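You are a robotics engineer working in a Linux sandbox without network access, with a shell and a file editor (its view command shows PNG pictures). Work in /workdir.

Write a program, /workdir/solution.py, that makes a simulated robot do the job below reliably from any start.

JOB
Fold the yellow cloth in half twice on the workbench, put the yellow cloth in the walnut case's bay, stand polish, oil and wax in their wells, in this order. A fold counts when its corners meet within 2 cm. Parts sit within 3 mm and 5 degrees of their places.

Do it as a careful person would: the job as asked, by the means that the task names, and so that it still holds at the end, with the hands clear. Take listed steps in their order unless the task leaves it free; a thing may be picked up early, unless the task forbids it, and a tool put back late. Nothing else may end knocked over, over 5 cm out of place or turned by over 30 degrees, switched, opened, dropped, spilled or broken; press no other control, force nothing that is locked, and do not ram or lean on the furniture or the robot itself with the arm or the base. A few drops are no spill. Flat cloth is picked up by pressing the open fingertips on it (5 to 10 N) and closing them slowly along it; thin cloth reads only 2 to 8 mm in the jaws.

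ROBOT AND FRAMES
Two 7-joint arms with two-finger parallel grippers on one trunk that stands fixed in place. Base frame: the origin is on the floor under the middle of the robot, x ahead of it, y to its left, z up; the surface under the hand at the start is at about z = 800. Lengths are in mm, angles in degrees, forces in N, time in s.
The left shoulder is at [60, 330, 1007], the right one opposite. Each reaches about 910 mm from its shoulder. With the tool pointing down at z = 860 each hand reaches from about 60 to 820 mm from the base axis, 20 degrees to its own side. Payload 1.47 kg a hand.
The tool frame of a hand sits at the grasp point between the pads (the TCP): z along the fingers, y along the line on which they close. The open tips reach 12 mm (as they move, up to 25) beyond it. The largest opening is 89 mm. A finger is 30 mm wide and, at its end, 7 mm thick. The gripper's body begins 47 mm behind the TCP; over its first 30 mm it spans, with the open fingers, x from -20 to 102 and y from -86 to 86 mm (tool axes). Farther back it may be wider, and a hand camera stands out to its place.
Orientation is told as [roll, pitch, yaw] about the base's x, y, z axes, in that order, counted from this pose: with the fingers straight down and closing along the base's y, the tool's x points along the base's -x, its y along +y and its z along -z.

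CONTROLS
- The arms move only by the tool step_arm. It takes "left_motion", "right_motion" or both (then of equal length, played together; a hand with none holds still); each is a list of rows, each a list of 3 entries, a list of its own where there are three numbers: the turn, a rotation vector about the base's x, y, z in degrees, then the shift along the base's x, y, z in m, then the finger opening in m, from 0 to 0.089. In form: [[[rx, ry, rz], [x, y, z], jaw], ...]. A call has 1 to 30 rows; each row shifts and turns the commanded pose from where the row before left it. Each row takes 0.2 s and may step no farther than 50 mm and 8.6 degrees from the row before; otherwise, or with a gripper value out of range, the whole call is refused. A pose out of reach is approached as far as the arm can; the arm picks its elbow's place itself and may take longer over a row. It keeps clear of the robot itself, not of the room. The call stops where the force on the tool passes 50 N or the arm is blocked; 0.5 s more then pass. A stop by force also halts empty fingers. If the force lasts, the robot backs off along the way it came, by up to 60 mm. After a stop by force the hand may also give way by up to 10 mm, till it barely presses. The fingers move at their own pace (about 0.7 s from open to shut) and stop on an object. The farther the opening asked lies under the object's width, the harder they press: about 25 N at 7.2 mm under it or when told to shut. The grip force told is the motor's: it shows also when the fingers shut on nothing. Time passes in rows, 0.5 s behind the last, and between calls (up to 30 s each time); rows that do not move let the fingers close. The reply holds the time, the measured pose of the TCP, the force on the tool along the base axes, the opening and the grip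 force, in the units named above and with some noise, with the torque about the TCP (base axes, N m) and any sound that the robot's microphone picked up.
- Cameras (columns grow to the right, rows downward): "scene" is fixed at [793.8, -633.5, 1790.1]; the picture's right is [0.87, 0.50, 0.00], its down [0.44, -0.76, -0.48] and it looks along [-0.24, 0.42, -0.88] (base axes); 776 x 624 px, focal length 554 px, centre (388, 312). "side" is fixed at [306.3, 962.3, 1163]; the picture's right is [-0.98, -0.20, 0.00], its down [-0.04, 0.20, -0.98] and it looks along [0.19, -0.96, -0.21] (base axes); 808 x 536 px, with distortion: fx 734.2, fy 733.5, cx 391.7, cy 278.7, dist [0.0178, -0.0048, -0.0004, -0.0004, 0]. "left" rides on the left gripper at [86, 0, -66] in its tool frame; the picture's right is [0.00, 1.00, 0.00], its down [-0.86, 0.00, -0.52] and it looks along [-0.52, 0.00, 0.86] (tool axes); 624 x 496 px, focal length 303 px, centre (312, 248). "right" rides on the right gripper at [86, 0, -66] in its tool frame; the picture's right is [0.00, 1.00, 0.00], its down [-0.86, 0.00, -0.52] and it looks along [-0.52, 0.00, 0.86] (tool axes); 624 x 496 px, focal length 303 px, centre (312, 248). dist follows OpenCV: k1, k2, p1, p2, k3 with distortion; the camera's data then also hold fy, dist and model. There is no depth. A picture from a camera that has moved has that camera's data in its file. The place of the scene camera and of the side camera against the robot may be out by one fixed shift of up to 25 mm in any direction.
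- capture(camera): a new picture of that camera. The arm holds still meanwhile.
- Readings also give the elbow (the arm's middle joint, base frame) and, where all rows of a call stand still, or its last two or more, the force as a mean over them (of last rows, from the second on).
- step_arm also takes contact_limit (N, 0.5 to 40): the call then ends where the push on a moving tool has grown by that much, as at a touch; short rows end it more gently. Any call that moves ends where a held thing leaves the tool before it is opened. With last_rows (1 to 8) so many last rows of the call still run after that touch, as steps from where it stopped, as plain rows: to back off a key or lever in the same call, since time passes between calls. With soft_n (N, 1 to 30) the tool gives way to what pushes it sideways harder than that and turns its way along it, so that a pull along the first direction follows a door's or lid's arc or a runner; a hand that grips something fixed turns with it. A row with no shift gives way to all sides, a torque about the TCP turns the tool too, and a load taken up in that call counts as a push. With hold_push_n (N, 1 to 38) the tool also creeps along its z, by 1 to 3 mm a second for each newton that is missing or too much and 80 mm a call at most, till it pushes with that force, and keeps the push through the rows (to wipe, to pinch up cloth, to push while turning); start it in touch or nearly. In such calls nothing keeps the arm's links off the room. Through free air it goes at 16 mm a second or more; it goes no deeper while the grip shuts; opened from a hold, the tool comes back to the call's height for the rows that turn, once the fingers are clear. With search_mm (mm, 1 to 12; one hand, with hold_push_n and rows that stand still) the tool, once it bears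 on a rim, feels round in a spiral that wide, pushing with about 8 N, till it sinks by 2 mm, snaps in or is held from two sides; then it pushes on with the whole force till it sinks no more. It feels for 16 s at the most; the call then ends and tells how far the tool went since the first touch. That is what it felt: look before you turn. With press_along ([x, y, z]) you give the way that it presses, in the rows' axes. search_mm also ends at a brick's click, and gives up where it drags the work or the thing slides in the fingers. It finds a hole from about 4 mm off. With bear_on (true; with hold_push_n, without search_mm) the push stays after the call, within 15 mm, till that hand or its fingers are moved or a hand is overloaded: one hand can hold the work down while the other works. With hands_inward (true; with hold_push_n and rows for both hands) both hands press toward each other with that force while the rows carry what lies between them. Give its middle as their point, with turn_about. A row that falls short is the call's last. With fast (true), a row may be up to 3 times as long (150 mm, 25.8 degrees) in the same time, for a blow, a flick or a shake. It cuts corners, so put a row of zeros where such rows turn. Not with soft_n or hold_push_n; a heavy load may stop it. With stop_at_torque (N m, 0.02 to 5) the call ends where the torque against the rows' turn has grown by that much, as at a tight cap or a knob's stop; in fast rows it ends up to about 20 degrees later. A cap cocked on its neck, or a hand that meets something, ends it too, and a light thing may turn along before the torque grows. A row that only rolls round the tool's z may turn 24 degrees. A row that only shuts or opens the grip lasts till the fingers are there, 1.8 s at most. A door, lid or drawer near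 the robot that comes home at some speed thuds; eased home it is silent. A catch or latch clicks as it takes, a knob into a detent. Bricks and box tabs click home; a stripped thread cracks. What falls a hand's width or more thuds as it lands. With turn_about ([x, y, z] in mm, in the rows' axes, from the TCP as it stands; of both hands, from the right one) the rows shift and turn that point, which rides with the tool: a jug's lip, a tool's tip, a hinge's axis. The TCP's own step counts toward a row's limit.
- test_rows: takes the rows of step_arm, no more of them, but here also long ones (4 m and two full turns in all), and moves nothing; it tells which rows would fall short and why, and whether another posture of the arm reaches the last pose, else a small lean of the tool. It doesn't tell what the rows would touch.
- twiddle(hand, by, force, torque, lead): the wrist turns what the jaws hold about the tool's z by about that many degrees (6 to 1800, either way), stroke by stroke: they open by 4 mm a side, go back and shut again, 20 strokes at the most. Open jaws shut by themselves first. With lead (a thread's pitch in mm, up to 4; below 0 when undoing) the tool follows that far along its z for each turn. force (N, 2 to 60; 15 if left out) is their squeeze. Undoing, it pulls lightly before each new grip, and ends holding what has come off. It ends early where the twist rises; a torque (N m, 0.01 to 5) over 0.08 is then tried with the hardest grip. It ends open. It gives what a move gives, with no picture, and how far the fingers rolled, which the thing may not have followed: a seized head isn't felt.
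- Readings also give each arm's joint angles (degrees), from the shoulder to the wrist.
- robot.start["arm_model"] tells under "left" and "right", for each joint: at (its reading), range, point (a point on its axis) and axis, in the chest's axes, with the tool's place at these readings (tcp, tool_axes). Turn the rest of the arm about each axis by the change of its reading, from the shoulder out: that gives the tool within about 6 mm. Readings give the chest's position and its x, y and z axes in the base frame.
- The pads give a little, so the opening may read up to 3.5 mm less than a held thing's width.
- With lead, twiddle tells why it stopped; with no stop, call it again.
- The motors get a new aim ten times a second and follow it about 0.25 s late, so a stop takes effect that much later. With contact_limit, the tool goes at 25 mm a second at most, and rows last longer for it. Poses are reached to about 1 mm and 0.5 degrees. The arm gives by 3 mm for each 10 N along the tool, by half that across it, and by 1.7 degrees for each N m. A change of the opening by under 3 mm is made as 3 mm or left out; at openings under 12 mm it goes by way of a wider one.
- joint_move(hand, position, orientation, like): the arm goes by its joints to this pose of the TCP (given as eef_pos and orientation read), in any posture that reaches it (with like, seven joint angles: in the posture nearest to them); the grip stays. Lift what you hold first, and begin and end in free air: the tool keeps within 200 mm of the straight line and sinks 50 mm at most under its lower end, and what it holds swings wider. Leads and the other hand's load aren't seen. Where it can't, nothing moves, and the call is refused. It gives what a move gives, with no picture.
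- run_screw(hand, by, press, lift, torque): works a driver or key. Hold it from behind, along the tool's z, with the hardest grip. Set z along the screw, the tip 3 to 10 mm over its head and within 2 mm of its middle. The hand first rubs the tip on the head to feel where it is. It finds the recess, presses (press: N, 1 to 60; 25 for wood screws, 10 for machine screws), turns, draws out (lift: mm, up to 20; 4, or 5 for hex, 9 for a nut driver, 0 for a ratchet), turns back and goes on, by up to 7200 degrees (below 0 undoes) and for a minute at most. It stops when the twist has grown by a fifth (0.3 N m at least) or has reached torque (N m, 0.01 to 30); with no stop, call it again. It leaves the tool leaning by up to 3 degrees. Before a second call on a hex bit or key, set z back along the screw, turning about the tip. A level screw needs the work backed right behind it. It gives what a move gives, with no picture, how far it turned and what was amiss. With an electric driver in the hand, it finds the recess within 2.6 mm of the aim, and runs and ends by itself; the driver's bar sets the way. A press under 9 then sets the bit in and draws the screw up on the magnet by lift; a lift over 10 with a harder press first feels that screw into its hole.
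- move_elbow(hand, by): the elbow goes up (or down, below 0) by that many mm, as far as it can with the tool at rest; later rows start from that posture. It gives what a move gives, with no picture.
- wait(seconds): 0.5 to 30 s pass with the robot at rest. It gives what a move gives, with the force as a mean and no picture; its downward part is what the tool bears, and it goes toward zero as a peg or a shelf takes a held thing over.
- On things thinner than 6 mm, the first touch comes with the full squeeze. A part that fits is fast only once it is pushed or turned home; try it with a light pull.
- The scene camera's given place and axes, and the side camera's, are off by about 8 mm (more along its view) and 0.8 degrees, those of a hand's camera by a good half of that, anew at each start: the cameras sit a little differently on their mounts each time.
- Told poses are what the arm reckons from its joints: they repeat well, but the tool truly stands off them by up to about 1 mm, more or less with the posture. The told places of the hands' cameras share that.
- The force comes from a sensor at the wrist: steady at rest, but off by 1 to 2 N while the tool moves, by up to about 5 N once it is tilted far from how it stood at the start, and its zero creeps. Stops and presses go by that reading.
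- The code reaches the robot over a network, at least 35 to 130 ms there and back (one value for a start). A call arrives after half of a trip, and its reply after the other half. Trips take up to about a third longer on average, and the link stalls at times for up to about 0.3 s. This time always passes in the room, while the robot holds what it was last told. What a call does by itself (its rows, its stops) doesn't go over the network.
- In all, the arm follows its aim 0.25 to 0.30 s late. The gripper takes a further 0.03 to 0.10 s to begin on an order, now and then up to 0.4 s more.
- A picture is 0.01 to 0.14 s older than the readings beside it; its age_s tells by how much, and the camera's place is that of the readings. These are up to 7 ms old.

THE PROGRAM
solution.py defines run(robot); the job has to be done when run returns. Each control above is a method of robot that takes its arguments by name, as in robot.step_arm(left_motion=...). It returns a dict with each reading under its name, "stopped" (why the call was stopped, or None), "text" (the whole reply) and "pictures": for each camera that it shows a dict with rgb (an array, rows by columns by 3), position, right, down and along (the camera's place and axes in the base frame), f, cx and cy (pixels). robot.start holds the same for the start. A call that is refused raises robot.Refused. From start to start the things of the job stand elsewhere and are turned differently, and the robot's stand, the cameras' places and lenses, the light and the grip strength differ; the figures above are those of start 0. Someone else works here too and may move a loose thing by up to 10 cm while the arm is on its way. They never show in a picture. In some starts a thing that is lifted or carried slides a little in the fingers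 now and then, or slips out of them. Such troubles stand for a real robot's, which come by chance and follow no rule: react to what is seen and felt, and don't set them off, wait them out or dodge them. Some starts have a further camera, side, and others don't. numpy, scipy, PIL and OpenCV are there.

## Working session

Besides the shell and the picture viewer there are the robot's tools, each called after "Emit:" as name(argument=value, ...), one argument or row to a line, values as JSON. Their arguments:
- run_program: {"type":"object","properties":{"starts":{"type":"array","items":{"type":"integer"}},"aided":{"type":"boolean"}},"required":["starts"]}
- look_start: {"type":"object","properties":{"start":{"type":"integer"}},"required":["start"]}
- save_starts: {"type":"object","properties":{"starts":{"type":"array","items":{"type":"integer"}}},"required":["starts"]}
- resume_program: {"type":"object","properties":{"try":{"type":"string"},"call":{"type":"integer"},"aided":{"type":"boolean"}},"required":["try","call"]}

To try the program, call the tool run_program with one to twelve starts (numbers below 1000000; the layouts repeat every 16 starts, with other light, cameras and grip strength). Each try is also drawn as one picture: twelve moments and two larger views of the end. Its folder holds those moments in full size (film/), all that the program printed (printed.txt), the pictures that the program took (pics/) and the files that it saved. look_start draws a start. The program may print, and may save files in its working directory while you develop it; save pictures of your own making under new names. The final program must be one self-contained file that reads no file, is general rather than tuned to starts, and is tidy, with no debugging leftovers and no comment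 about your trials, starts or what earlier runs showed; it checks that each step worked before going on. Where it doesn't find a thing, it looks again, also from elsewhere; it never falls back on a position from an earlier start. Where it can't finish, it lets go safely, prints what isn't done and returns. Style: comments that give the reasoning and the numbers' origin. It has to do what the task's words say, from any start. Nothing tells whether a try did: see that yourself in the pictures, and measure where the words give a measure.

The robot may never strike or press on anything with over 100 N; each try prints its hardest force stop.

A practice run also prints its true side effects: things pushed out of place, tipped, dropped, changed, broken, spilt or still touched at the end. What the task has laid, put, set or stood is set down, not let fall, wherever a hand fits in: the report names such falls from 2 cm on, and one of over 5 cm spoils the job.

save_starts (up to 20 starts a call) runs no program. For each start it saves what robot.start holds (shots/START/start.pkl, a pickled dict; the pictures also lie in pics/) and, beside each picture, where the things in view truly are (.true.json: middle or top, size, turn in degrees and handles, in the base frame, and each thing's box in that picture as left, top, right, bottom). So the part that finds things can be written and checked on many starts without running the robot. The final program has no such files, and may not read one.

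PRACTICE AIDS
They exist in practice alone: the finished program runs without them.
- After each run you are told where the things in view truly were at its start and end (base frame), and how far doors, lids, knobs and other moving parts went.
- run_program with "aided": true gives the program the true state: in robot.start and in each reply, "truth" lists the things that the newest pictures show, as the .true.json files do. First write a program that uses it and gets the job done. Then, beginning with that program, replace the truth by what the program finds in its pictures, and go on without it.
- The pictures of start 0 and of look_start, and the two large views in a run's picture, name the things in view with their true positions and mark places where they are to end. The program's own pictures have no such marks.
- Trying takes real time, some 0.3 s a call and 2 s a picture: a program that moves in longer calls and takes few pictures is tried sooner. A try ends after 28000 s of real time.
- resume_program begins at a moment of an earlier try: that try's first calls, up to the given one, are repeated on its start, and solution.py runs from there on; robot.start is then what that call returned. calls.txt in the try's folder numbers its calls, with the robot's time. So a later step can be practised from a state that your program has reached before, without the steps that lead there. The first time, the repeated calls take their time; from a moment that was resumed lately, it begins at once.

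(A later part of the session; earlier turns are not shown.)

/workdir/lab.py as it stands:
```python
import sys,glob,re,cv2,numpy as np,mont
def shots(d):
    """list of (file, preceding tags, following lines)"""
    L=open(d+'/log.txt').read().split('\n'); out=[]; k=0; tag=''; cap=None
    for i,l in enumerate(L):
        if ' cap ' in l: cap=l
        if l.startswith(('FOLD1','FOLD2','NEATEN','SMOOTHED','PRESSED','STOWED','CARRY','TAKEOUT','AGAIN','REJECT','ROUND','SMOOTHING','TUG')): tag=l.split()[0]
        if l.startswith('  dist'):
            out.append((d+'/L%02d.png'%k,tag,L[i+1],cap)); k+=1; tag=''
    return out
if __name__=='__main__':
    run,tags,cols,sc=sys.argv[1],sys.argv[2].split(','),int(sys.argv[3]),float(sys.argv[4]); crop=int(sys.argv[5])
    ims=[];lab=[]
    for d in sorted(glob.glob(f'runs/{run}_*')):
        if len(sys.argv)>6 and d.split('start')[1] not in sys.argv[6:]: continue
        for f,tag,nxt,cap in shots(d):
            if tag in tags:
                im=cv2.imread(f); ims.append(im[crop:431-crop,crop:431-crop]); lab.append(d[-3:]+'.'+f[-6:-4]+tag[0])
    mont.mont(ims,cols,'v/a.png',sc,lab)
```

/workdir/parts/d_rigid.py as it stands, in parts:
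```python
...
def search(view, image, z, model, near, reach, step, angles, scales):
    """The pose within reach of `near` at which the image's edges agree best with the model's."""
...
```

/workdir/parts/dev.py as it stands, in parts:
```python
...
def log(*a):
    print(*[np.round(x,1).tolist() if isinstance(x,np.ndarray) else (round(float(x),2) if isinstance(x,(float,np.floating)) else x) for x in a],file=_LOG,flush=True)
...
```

View /workdir/v/a.png

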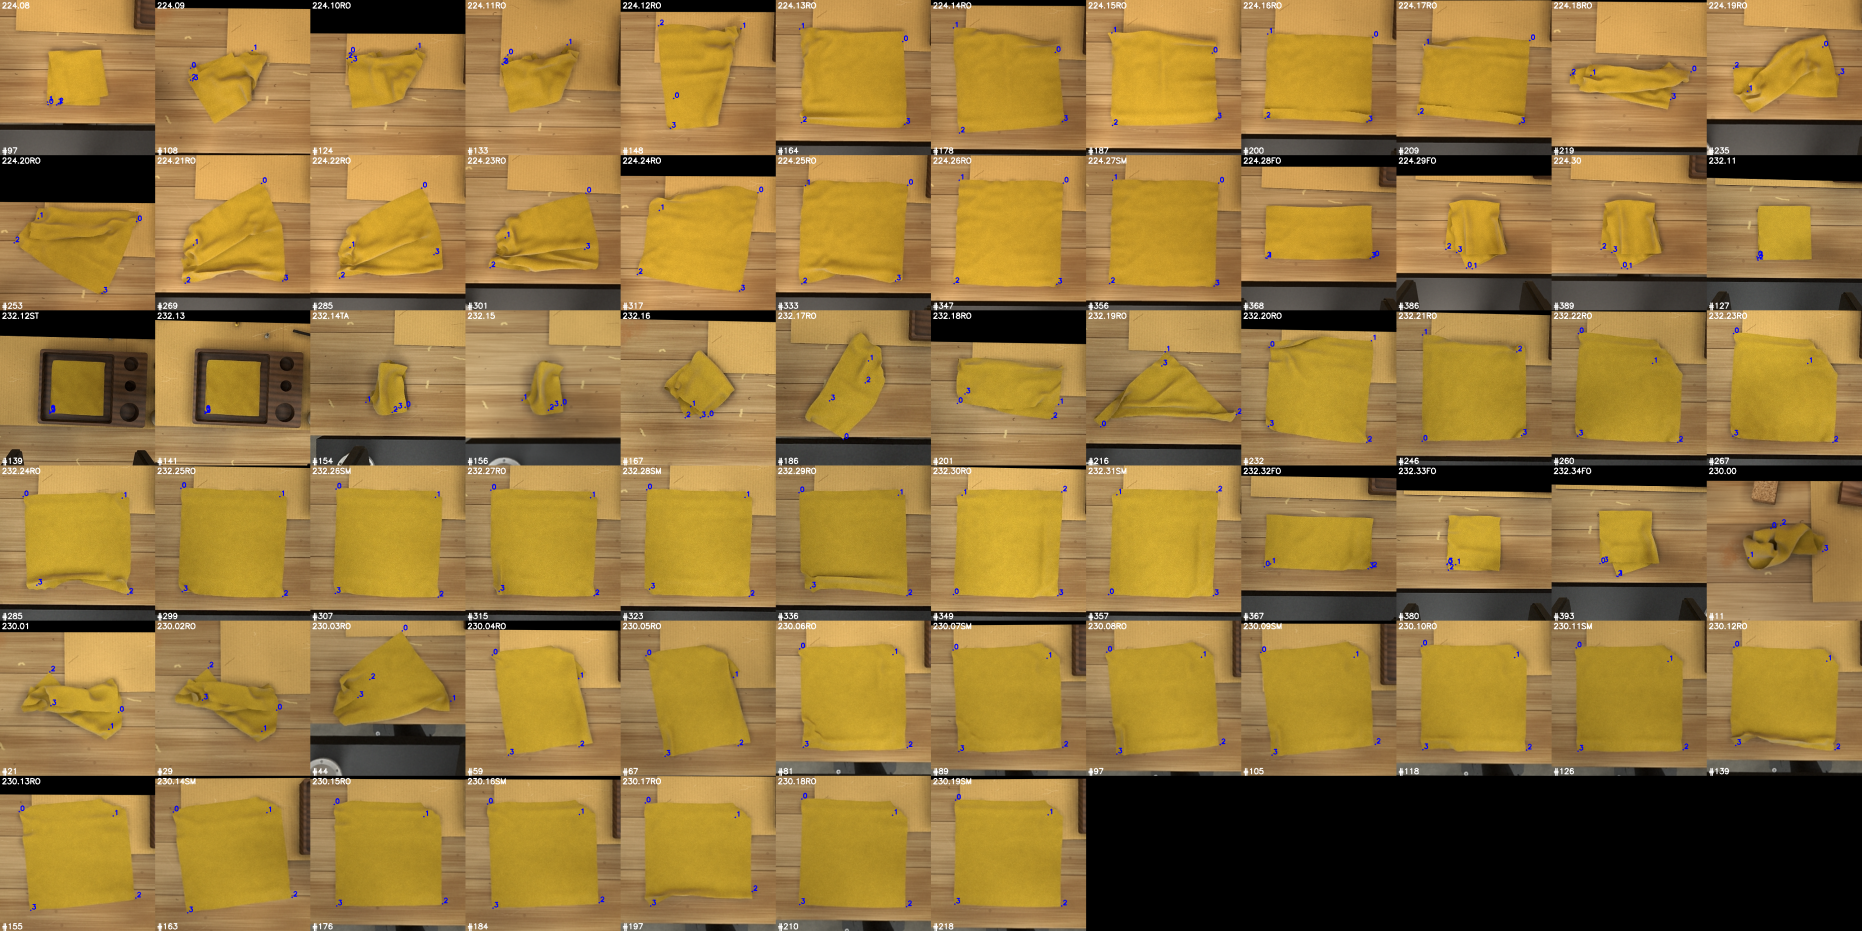

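```bash
cd /workdir && python3 - <<'E'
import glob,re,ast,numpy as np
for run in ('062','063'):
  for d in sorted(glob.glob(f'runs/{run}_*')):
    L=open(d+'/log.txt').read().split('\n'); C=None; case=None; prev=None; t=0
    for i,l in enumerate(L):
        m=re.search(r'cap \w+ (\[\[.*?\]\])',l)
        if m: C=np.array(ast.literal_eval(m.group(1)),float)
        m=re.match(r'  case [\d.]+ (\[.*\])',l)
        if m: case=ast.literal_eval(m.group(1))
        if l=='CARRY': B=C.copy(); b=case
        if l.startswith('DRAWN'): dr=L[i-1]
        if l=='STOWED':
            o=np.argsort(B[:,2]); 
            print(d[-3:],'bench',(B-B.mean(0)*[1,1,0]-[0,0,800]).round().astype(int)[o].tolist(),'\n    bay  ',(C-[case[0],case[1]+40,812]).round().astype(int)[o].tolist(),'case moved',np.round(np.array(case[:3])-b[:3],1),' '.join(re.findall(r'F\[.*?\]',dr)))
E
python3 lab.py 063 STOWED 7 1.15 100; grep -E "^(  case|survey)" runs/063_start235/log.txt runs/063_start229/log.txt | cut -c16-120
```

```text
208 bench [[6, 2, 1], [-4, 0, 1], [0, 0, 5], [-4, -4, 6]] 
    bay   [[-62, 88, 0], [-72, 89, 2], [-56, 95, 2], [-72, 82, 10]] case moved [-0.5  1.2  0.1] F[-0.2, 0.2, 0.0] F[0.2, -0.2, -0.1]
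209 bench [[3, 0, 1], [-1, 0, 2], [-1, 0, 3], [-2, 0, 4]] 
    bay   [[-69, 83, 0], [-73, 83, 2], [-74, 78, 5], [-70, 76, 6]] case moved [0.  0.2 0. ] F[0.3, 0.0, 0.3] F[-0.1, 0.0, 0.1]
213 bench [[2, 6, 1], [-2, 2, 1], [-3, 2, 2], [3, -8, 10]] 
    bay   [[-70, 65, 0], [-92, 30, 5], [-85, 31, 4], [-68, 41, 13]] case moved [0.  0.3 0. ] F[-0.9, 0.6, -0.6] F[-0.6, 0.4, 0.3]
217 bench [[1, 3, 1], [-2, 1, 1], [-3, 5, 2], [4, -10, 5]] 
    bay   [[-60, 92, 1], [-64, 91, 0], [-68, 94, 1], [-60, 77, 5]] case moved [-0.6  0.1  0.1] F[-0.4, -0.1, 0.7] F[-0.4, 0.1, 1.2]
218 bench [[-4, 0, 1], [0, 2, 1], [4, 0, 1], [0, -2, 3]] 
    bay   [[-82, 83, 1], [-79, 84, 1], [-76, 81, 0], [-79, 79, 3]] case moved [ 0.2 -0.5  0. ] F[-0.7, -0.2, 0.7] F[0.4, 0.3, 1.8]
220 bench [[2, 1, 1], [-1, -4, 1], [-1, 2, 5], [-1, 0, 12]] 
    bay   [[-72, 85, 1], [-78, 81, 2], [-76, 83, 6], [-75, 79, 12]] case moved [-0.3  0.3  0.1] F[1.1, 1.3, 1.6] F[-0.2, 0.4, 0.4]
223 bench [[6, 3, 2], [-2, -2, 3], [-2, 2, 3], [-2, -2, 4]] 
    bay   [[-72, 84, 2], [-77, 80, 3], [-73, 84, 3], [-77, 80, 4]] case moved [-0.1 -0.3  0. ] F[-0.5, -0.2, 0.2] F[0.0, -0.2, 0.3]
225 bench [[0, 7, 2], [-2, 8, 3], [4, -16, 6], [-1, 0, 12]] 
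    bay   [[-67, 72, 3], [-70, 73, 4], [-67, 42, 6], [-68, 56, 12]] case moved [0.  0.1 0. ] F[0.0, -0.7, 0.3] F[-0.2, 0.2, 0.0]
227 bench [[4, 2, 1], [-5, 0, 3], [-6, -1, 4], [8, -1, 4]] 
    bay   [[-55, 87, 0], [-63, 86, 2], [-64, 85, 3], [-60, 80, 4]] case moved [-0.9  0.3  0.1] F[-1.2, -1.8, 6.3] F[0.0, -0.5, -0.5]
228 bench [[1, -1, 1], [2, -2, 4], [-4, 2, 6], [0, 1, 13]] 
    bay   [[-73, 70, 0], [-70, 60, 10], [-78, 65, 14], [-72, 65, 21]] case moved [0. 0. 0.] F[-0.3, -0.6, 1.4] F[0.1, 0.7, -0.4]
231 bench [[-2, 1, 1], [6, 0, 1], [-2, -1, 2], [-3, 1, 3]] 
    bay   [[-69, 80, 0], [-57, 82, 0], [-72, 77, 1], [-61, 89, 4]] case moved [-0.3  0.5  0.1] F[-0.2, 0.2, 0.0] F[-0.2, -0.1, -0.1]
232 bench [[4, 2, 1], [-1, 0, 6], [-5, -1, 7], [2, -2, 8]] 
    bay   [[-64, 77, 0], [-68, 76, 6], [-70, 77, 7], [-68, 74, 8]] case moved [0.3 1.5 0.1] F[0.4, -0.4, -0.3] F[0.2, 0.2, -0.1]
233 bench [[0, -3, 2], [2, -1, 2], [-2, 2, 4], [0, 1, 5]] 
    bay   [[-62, 89, 3], [-59, 90, 3], [-65, 93, 4], [-63, 91, 7]] case moved [ 0.1 -0.3  0. ] F[-0.4, 0.1, -0.6] F[0.0, 0.3, 0.1]
235 bench [[2, -2, 1], [0, 0, 2], [-2, 2, 3], [0, 0, 6]] 
    bay   [[-70, 73, 0], [-70, 77, 2], [-70, 80, 3], [-50, 86, 6]] case moved [ 0.3 -0.1  0.1] F[-0.1, -0.7, -0.8] F[-0.6, 0.2, -0.1]
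35/log.txt:survey 4 [-2.2, 1.7, -2.8, 0.1, -0.2, -0.4] [624.9, -218.3, -91.7, 1.0] 252.0 [np.float64(0.92
35/log.txt:  case 0.91 [625.5, -218.1, -91.8, 1.0]
35/log.txt:  case 0.91 [625.8, -218.2, -91.7, 1.0]
29/log.txt:survey 4 [0.4, -2.7, 6.6, 0.0, 0.1, -0.5] [620.3, -349.3, -90.2, 1.0] 248.0 [np.float64(0.9), 
```

View /workdir/v/a.png

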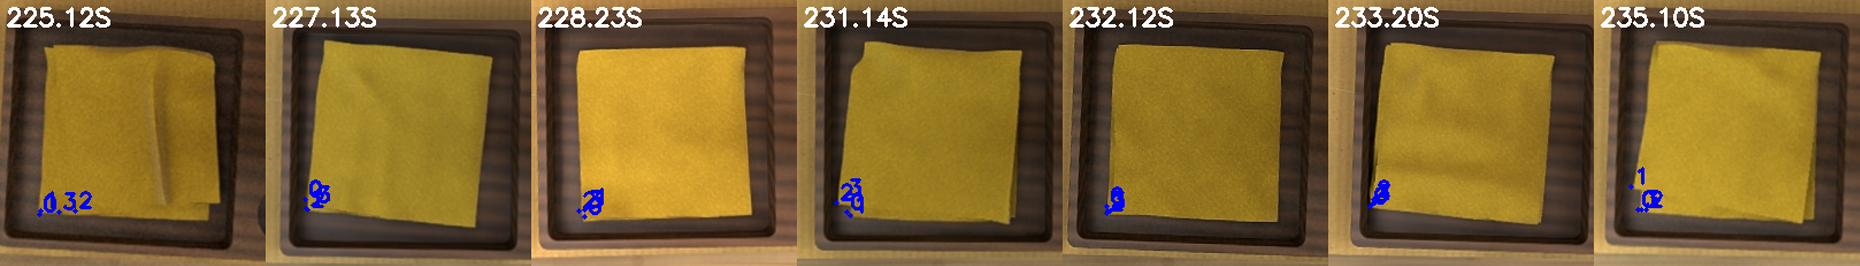

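```bash
cd /workdir && python3 - <<'E'
import re,glob,ast,numpy as np
for n in ('229','235'):
    L=open(f'runs/063_start{n}/log.txt').read().split('\n'); tag=''
    for i,l in enumerate(L):
        if re.match('[A-Z]',l): tag=l[:16]
        F=[ast.literal_eval(x) for x in re.findall(r'F(\[.*?\])',l)]
        if any(np.hypot(f[0],f[1])>3.2 for f in F) and any(float(x)>470 for x in re.findall(r'[lr]\[([\d.]+),',l)): print(n,tag,re.sub(r'\(\d+s\)| g\d+','',l)[:165])
E
grep -iE "moved|nudg|someone" runs/063_start229/*.txt runs/063_start235/*.txt | cut -c1-200 | head -5
```

```text
229 LAY 1.0 #262 t=603.2 l[553.2, 122.5, 827.7] [0, 0, -90] F[-1.3, -0.1, 3.3] w39.6| r[551.4, -107.4, 827.3] [0, 0, 90] F[-6.5, 0.0, 5.7] w40.7| 
235 LAY 1.0 #238 t=587.4 l[557.8, 255.4, 828.4] [0, 0, -90] F[-1.1, -0.1, 2.9] w40.0| r[553.9, 22.7, 826.0] [0, 0, 90] F[-6.2, 0.1, 4.8] w41.6| 
235 LAY 1.0 #288 t=711.0 l[551.0, 268.3, 829.0] [0, 0, -90] F[-3.3, 0.5, 6.9] w0.0| r[549.3, 8.4, 830.8] [0, 0, 90] F[-0.4, -0.9, 3.7] w2.1| 
235 LAY 1.0 #289 t=713.3 l[593.9, 267.7, 828.4] [0, 0, -90] F[-3.3, 0.2, 5.3] w40.3| r[592.5, 9.2, 829.7] [0, 0, 90] F[-1.2, -0.8, 4.0] w40.3| 
```

```bash
cd /workdir && python3 - <<'E'
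import glob,re,ast,numpy as np
P=[]
for run in ('059','062','063'):
  for d in sorted(glob.glob(f'runs/{run}_*')):
    L=open(d+'/log.txt').read().split('\n'); C=None; B=None
    for l in L:
        m=re.search(r'cap \w+ (\[\[.*?\]\])',l)
        if m:
            C=np.array(ast.literal_eval(m.group(1)),float)
            if B is not None:
                P+=[(b[2]-800,c[2]-800) for b,c in zip(B,C)]; B=None
        if l=='SMOOTHING': B=C.copy()
P=np.array(P)
for lo,hi in ((0,6),(6,10),(10,14),(14,20),(20,40)):
    s=P[(P[:,0]>=lo)&(P[:,0]<hi)]; print(lo,hi,len(s),np.percentile(s[:,1],[25,50,75,90]) if len(s) else '')
E
cat parts/g_parts.py; cat parts/c_see.py | sed -n 1,139p
```

```text
0 6 271 [1. 1. 4. 5.]
6 10 46 [6. 7. 8. 8.]
10 14 14 [ 8.   9.  11.  12.4]
14 20 16 [10.  11.5 14.  14.5]
20 40 5 [12. 17. 17. 20.]


def likeness(view, colour):
    """How well each pixel matches a colour, given as the logarithms of red, red over green and
    red over blue, each less the wood's: this takes out the light and the camera's colour cast."""
    red, green, blue = np.moveaxis(log_colours(view), 2, 0)
    own = np.dstack([red, red - green, red - blue])
    own -= np.median(own[woody(view)], 0)
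    return np.exp(-np.sum(((own - colour) / (0.8, 0.25, 0.45)) ** 2, 2)).astype(np.float32)


def fit_cap(view, part, foot, near, reach):
    """The bottles' black caps are darker than all round them. The tin's bare lid mirrors the
    room: it is bluer than the cardboard, or darker."""
    red, _, blue = np.moveaxis(view.rgb.astype(float), 2, 0)
    images = (-blue, red - blue) if part.name == "wax" else (view.rgb[..., :2].max(2),)
    return max((fit_edges(view, image, foot + part.height, circle(part.cap), near, reach, 0.5,
                          scales=(0.94, 1.0, 1.06)) for image in images), key=lambda fit: fit.share)


def on_case(places, case, size=CASE, middle=(0.0, 0.0)):
    """Which places lie within a rectangle of the case's own frame."""
    own = (places - case[:2]) @ np.array([direction(case[2]), direction(case[2] + 90)]).T
    return np.all(np.abs(own - middle) < size / 2, -1)


def find_part(view, part, foot, near, reach, case):
    """Where a part stands: the patch of its colour that has a cap of the right size on top."""
    grid = Grid(near, reach, 2.0)
    score = grid.draw(view, foot + part.shoulder, likeness(view, part.colour) * view.clear())
    score = cv2.GaussianBlur(score, (0, 0), part.width / 3 / grid.step)
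    score *= on_case(grid.all_places(), case, CASE + 30) == (foot > CARDBOARD)
    for _ in range(4):
        _, best, _, cell = cv2.minMaxLoc(score)
        if best < 0.04:
            break
        fit = fit_cap(view, part, foot, grid.places(cell), 14)
        log('  find', part.name, best, fit.share, fit.pose)  #D
        if fit.share > 0.65:
            return fit.pose[:2]
        cv2.circle(score, cell, int(25 / grid.step), 0, -1)
    return None


class Stower:
    """Stands the bottles and the tin in their wells, with the right hand."""

    def __init__(self, shop):
        self.shop, self.arms = shop, shop.arms
        self.others = {}        # where the other parts stand, and how high they reach

    def go(self, *points):
        return self.arms.travel({"right": list(points)})

    def foot(self, place):
        """The height of what a part at this place stands on."""
        case = self.shop.case
        if on_case(place, case, BAY, BAY_MIDDLE) or any(np.linalg.norm(place - placed(part.seat, case)) < 4
                                                        for part in PARTS):
            return CASE_FLOOR
        return CASE_TOP if on_case(place, case) else CARDBOARD

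    def find(self, view, part, foot, near, reach):
        return find_part(view, part, foot, near, reach, self.shop.case)

    def locate(self, part, view):
        """Finds the part in the overview, or from further standpoints, and then from right above."""
        for spot in (None, (200, 0), (150, -130), (150, 110), (-40, 0)):
            target = placed(spot or (130, 0), self.shop.case)
            if spot:
                view = self.shop.look("right", at(target, CASE_TOP), 380)
            seen = {other: self.find(view, other, CARDBOARD, target, 190) for other in PARTS[PARTS.index(part):]}
            self.others.update({other: (place, self.foot(place) + other.height)
                                for other, place in seen.items() if place is not None})
            place = seen[part] if seen[part] is not None else self.find(view, part, CASE_TOP, target, 190)
            if place is not None:
                # From straight above, the cap's side is hidden and its height does not matter.
                foot = self.foot(place)
                place = self.find(self.shop.look("right", at(place, foot + part.height), 210), part, foot, place, 40)
            if place is not None:
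                self.others.pop(part, None)
                return place
        raise Unfinished(f"the {part.name} was not found")

    def roomy_yaw(self, part, place, z):
        """The yaw nearest to 180 at which the fingers and the gripper's body stay 8 mm off the
        other parts and, where they reach that low, off the case."""
        rim = placed(box(CASE), self.shop.case)[:, :2]
        things = [(rim, CASE_TOP)] + [(circle(other.width, spot)[:, :2], top)
                                      for other, (spot, top) in self.others.items()]
        # Each: its middle along the tool's x, its half sizes, and how far it reaches below the TCP.
        shapes = ((0, (15, part.width / 2 + 20), TIP), (41, (61, 86), -47))

        def room(yaw):
            axes = np.array([direction(yaw + 180), direction(yaw + 90)]).T
            return min([8] + [np.max(np.abs((points - place) @ axes - (middle, 0)) - half, 1).min()
                              for points, top in things for middle, half, below in shapes if top > z - below])

        return max((180, 210, 150, 240, 120, 270, 90), key=room)

    def holds(self, part):
        return abs(self.arms.width("right") - part.width + 1.5) < 4

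    def pick(self, part, place):
        """Takes the part from above. Tells whether it is in the jaws."""
        arms, foot = self.arms, self.foot(place)
        z = foot + part.grip
        over = dict(roll=0, pitch=0, yaw=self.roomy_yaw(part, place, z), jaw=part.width + 22)
        if not self.go(dict(over, p=at(place, 990)), dict(z=foot + part.height + TIP + 8, pace=30)):
            return False
        # A last look from close by: someone may have moved it while the hand was on its way.
        fit = fit_cap(self.shop.view("right"), part, foot, place, 8)
        log('  close', fit.share, fit.pose, place)  #D
        if fit.share < 0.5:
            return False
        if np.linalg.norm(fit.pose[:2] - place) > 3:
            place = fit.pose[:2]
            self.go(dict(p=at(place, arms.aim["right"][2])))
        if arms.move({"right": [dict(z=z, pace=5)]}, contact_limit=4):
            return False
        arms.move({"right": [dict(jaw=part.width - 9), dict(rows=2)]})
        return self.holds(part)

    def insert(self, part, feel):
        """Carries the part low over the case and sets it down in its well by touch. With `feel`
        it feels round for the well if it meets the rim."""
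        arms, well = self.arms, placed(part.seat, self.shop.case)
        rim, floor = CASE_TOP + part.grip, CASE_FLOOR + part.grip
        # From above its well the part would hide it, so the last look is taken from 65 mm aside.
        beside = well + direction(self.shop.case[2]) * 65
        self.go(dict(z=rim + 8, pace=20), dict(p=at(beside, rim + 8), yaw=180, pace=25), dict(rows=2))
        view = self.shop.view("right")
        fit = fit_edges(view, view.rgb[..., 0], CASE_TOP, circle(part.well), well, 5, 0.5)
        log('  well', fit.share, fit.pose[:2] - well)  #D
        if fit.share < 0.7:
            return False
        self.go(dict(p=at((well + fit.pose[:2]) / 2, rim + 8), pace=25), dict(rows=1))
        if not self.holds(part):
            return False
        arms.move({"right": [dict(z=floor - 6, pace=3)]}, contact_limit=4)
        if feel and arms.position("right")[2] > floor + 8:
            arms.move({"right": [dict(rows=4)]}, hold_push_n=6, search_mm=6)
        return arms.position("right")[2] < floor + 8

    def put_back(self, part, place):
        self.go(dict(z=CASE_TOP + part.grip + 12, pace=20), dict(p=at(place, CASE_TOP + part.grip + 12), pace=25))
        self.arms.move({"right": [dict(z=BENCH + part.grip - 4, pace=4)]}, contact_limit=4)

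    def release(self, part):
        self.arms.move({"right": [dict(jaw=part.width + 14), dict(rows=1)]})
        self.go(dict(z=self.arms.aim["right"][2] + part.height - part.grip + TIP + 10, pace=25), dict(z=990))

    def seated(self, part, view):
        """Whether the part's cap is seen over its well. The well leaves it 1.3 mm of play."""
        well = placed(part.seat, self.shop.case)
        place = self.find(view, part, CASE_FLOOR, well, 30)
        log('  seated', part.name, place is not None and place - well)  #D
        return place is not None and np.linalg.norm(place - well) < 5

    def stand_all(self):
        view = self.shop.overview()
        for part in PARTS:
            log('PART', part.name)  #D
            for attempt in range(7):
                place = self.locate(part, view)
                picked = self.pick(part, place)
                inserted = picked and self.insert(part, feel=attempt > 0)
                if picked and not inserted and self.holds(part):
                    self.put_back(part, place)
                self.release(part)
                view = self.shop.overview()
                if inserted and self.seated(part, view):
                    break
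            else:
                raise Unfinished(f"the {part.name} does not stand in its well")
            self.others[part] = (placed(part.seat, self.shop.case), CASE_FLOOR + part.height)


def mask_of(condition, close=0, clean=0):
    mask = condition.astype(np.uint8)
    for size, operation in ((close, cv2.MORPH_CLOSE), (clean, cv2.MORPH_OPEN)):
        if size:
            mask = cv2.morphologyEx(mask, operation, cv2.getStructuringElement(cv2.MORPH_ELLIPSE, (size, size)))
    return mask


def outlines(grid, mask):
    """The outlines of a mask's patches in the base frame, largest first."""
    found = cv2.findContours(mask, cv2.RETR_EXTERNAL, cv2.CHAIN_APPROX_NONE)[0]
    return [grid.places(c[:, 0]) for c in sorted(found, key=cv2.contourArea, reverse=True)]


def area(outline):
    return cv2.contourArea(outline.astype(np.float32))


def rectangle(outline):
    """Middle, direction of the long side, length and width of the tightest rectangle."""
    middle, (length, width), angle = cv2.minAreaRect(outline.astype(np.float32))
    if length < width:
        length, width, angle = width, length, angle + 90
    return vec(*middle), direction(angle), length, width


def log_colours(view):
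    return np.log(cv2.GaussianBlur(view.rgb.astype(np.float32), (0, 0), 0.8) + 4)


def woody(view):
    """Pixels of bare bench or cardboard: bright, and far redder than blue, unlike the floor."""
    red, _, blue = np.moveaxis(log_colours(view), 2, 0)
    return (red - blue > 0.38) & (red > np.percentile(red, 75) - 0.75)


def front_edge(view):
    """The x of the bench's front edge in a view from above that looks back at the robot."""
    grid = Grid((330, view.origin[1]), (260, 110), 2.0)
    wood = grid.draw(view, BENCH, woody(view).astype(np.float32)).mean(1)
    return float(grid.top[0] - grid.step * np.argmax(np.cumsum(wood - 0.4)))


def yellowness(view):
    """By this index the cloth lies about 0.7 above wood and 0.5 above cardboard, whatever the
    brightness; taking off the wood's value removes the camera's colour cast. Green things score
    high too, but are far less red than wood, while the cloth is just as red."""
    red, green, blue = np.moveaxis(log_colours(view), 2, 0)
    yellow, wood = 3 * green - 2 * red - blue, woody(view)
    if not wood.any():
        return np.zeros_like(yellow)
    plausible = (green > np.log(30)) & (red - green > np.median((red - green)[wood]) - 0.17)
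    return np.where(plausible, yellow - np.percentile(yellow[wood], 30), 0).astype(np.float32)


def cloth_outline(view, centre, z, front):
    """The outline of the yellow cloth near `centre`, as far as it lies behind the bench's front
    edge, and whether all of it is in view."""
    grid = Grid(centre, 420)
    yellow = (grid.draw(view, z, yellowness(view)) > 0.39) & (grid.all_places()[..., 0] > front)
    found = outlines(grid, mask_of(yellow, close=7, clean=3))
    if not found or area(found[0]) < 5000:
        return None, False
    cells = grid.cells(found[0]).round().astype(int)
    seen = grid.draw(view, z, view.clear())[cells[:, 1], cells[:, 0]]
    return found[0], bool(seen.all() and 0 < cells.min() and cells.max() < grid.shape[0] - 1)


def evenly(outline):
    """The outline anticlockwise, smoothed, with a point at each millimetre."""
    if cv2.contourArea(outline.astype(np.float32), oriented=True) < 0:
        outline = outline[::-1]
    smooth = gaussian_filter1d(outline, 1.5, axis=0, mode="wrap")
    closed = np.vstack([smooth, smooth[:1]])
    run = np.r_[0, np.cumsum(np.linalg.norm(np.diff(closed, axis=0), axis=1))]
    return np.stack([np.interp(np.arange(int(run[-1])), run, closed[:, k]) for k in (0, 1)], 1)


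def line_through(points):
    """A point and the direction (from first to last) of the best line, and its worst miss."""
    dx, dy, x, y = cv2.fitLine(points.astype(np.float32), cv2.DIST_L1, 0, 0.01, 0.01).ravel()
    along = vec(dx, dy) * (1 if (points[-1] - points[0]) @ vec(dx, dy) > 0 else -1)
    return vec(x, y), along, float(np.abs((points - vec(x, y)) @ left_of(along)).max())


def crossing(a, b):
    turned = a[1] @ left_of(b[1])
    return a[0] + a[1] * ((b[0] - a[0]) @ left_of(b[1])) / (turned if abs(turned) > 1e-3 else 1e-3)


Tip = namedtuple("Tip", "index place inward angle square")


def tips(rim):
    """Where an even outline juts out. `square` (0 to 1) tells how much a tip looks like one of
    the cloth's own corners: a sharp right angle between two straight hems."""
    count = len(rim)
    before, after = np.roll(rim, 24, 0) - rim, np.roll(rim, -24, 0) - rim
    opening = np.degrees(np.arctan2(after[:, 0] * before[:, 1] - after[:, 1] * before[:, 0],
                                    np.sum(after * before, 1))) % 360
    found = []
    for i in np.flatnonzero((opening == minimum_filter1d(opening, 45, mode="wrap")) & (opening < 145)):
        arms = [line_through(rim[(i + sign * np.arange(6, 42)) % count]) for sign in (1, -1)]
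        angle = np.degrees(np.arccos(np.clip(arms[0][1] @ arms[1][1], -1, 1)))
        blunt = np.linalg.norm(crossing(*arms) - rim[i])
        square = np.exp(-((angle - 90) / 16) ** 2 - (max(arms[0][2], arms[1][2]) / 4.5) ** 2
                        - (max(blunt - 2.5, 0) / 5) ** 2)
        found.append(Tip(i, rim[i], unit(unit(before[i]) + unit(after[i])), angle, square))
    return found


def bulge(rim, a, b):
    """How far the outline strays from the chord on its way from tip a to tip b."""
    stretch_of_rim = rim[(a.index + np.arange((b.index - a.index) % len(rim) + 1)) % len(rim)]
    return float(np.abs((stretch_of_rim - a.place) @ left_of(unit(b.place - a.place))).max())


Side = namedtuple("Side", "start end outward wobble blunt")


def four_sides(rim):
    """The sides of a roughly rectangular outline, anticlockwise. `wobble` is the outline's worst
    miss of a side's middle part; `blunt` is how far it stays off the corners at both ends."""
    middle, along, length, width = rectangle(rim)
    lines = []
    for k in range(4):
        outward = direction(heading(along) + 90 * k)
        depth, span = ((length, width), (width, length))[k % 2]
        ahead, aside = (rim - middle) @ outward, (rim - middle) @ left_of(outward)
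        chosen = np.flatnonzero((ahead > depth / 4) & (np.abs(aside) < 0.36 * span))
        if len(chosen) < 10:
            return None
        lines.append(line_through(rim[chosen[np.argsort(aside[chosen])]]))
    corners = [crossing(lines[k - 1], lines[k]) for k in range(4)]
    blunt = [np.linalg.norm(rim - corner, axis=1).min() for corner in corners]
    return [Side(corners[k], corners[(k + 1) % 4], -left_of(lines[k][1]), lines[k][2],
                 (blunt[k], blunt[(k + 1) % 4])) for k in range(4)]
```

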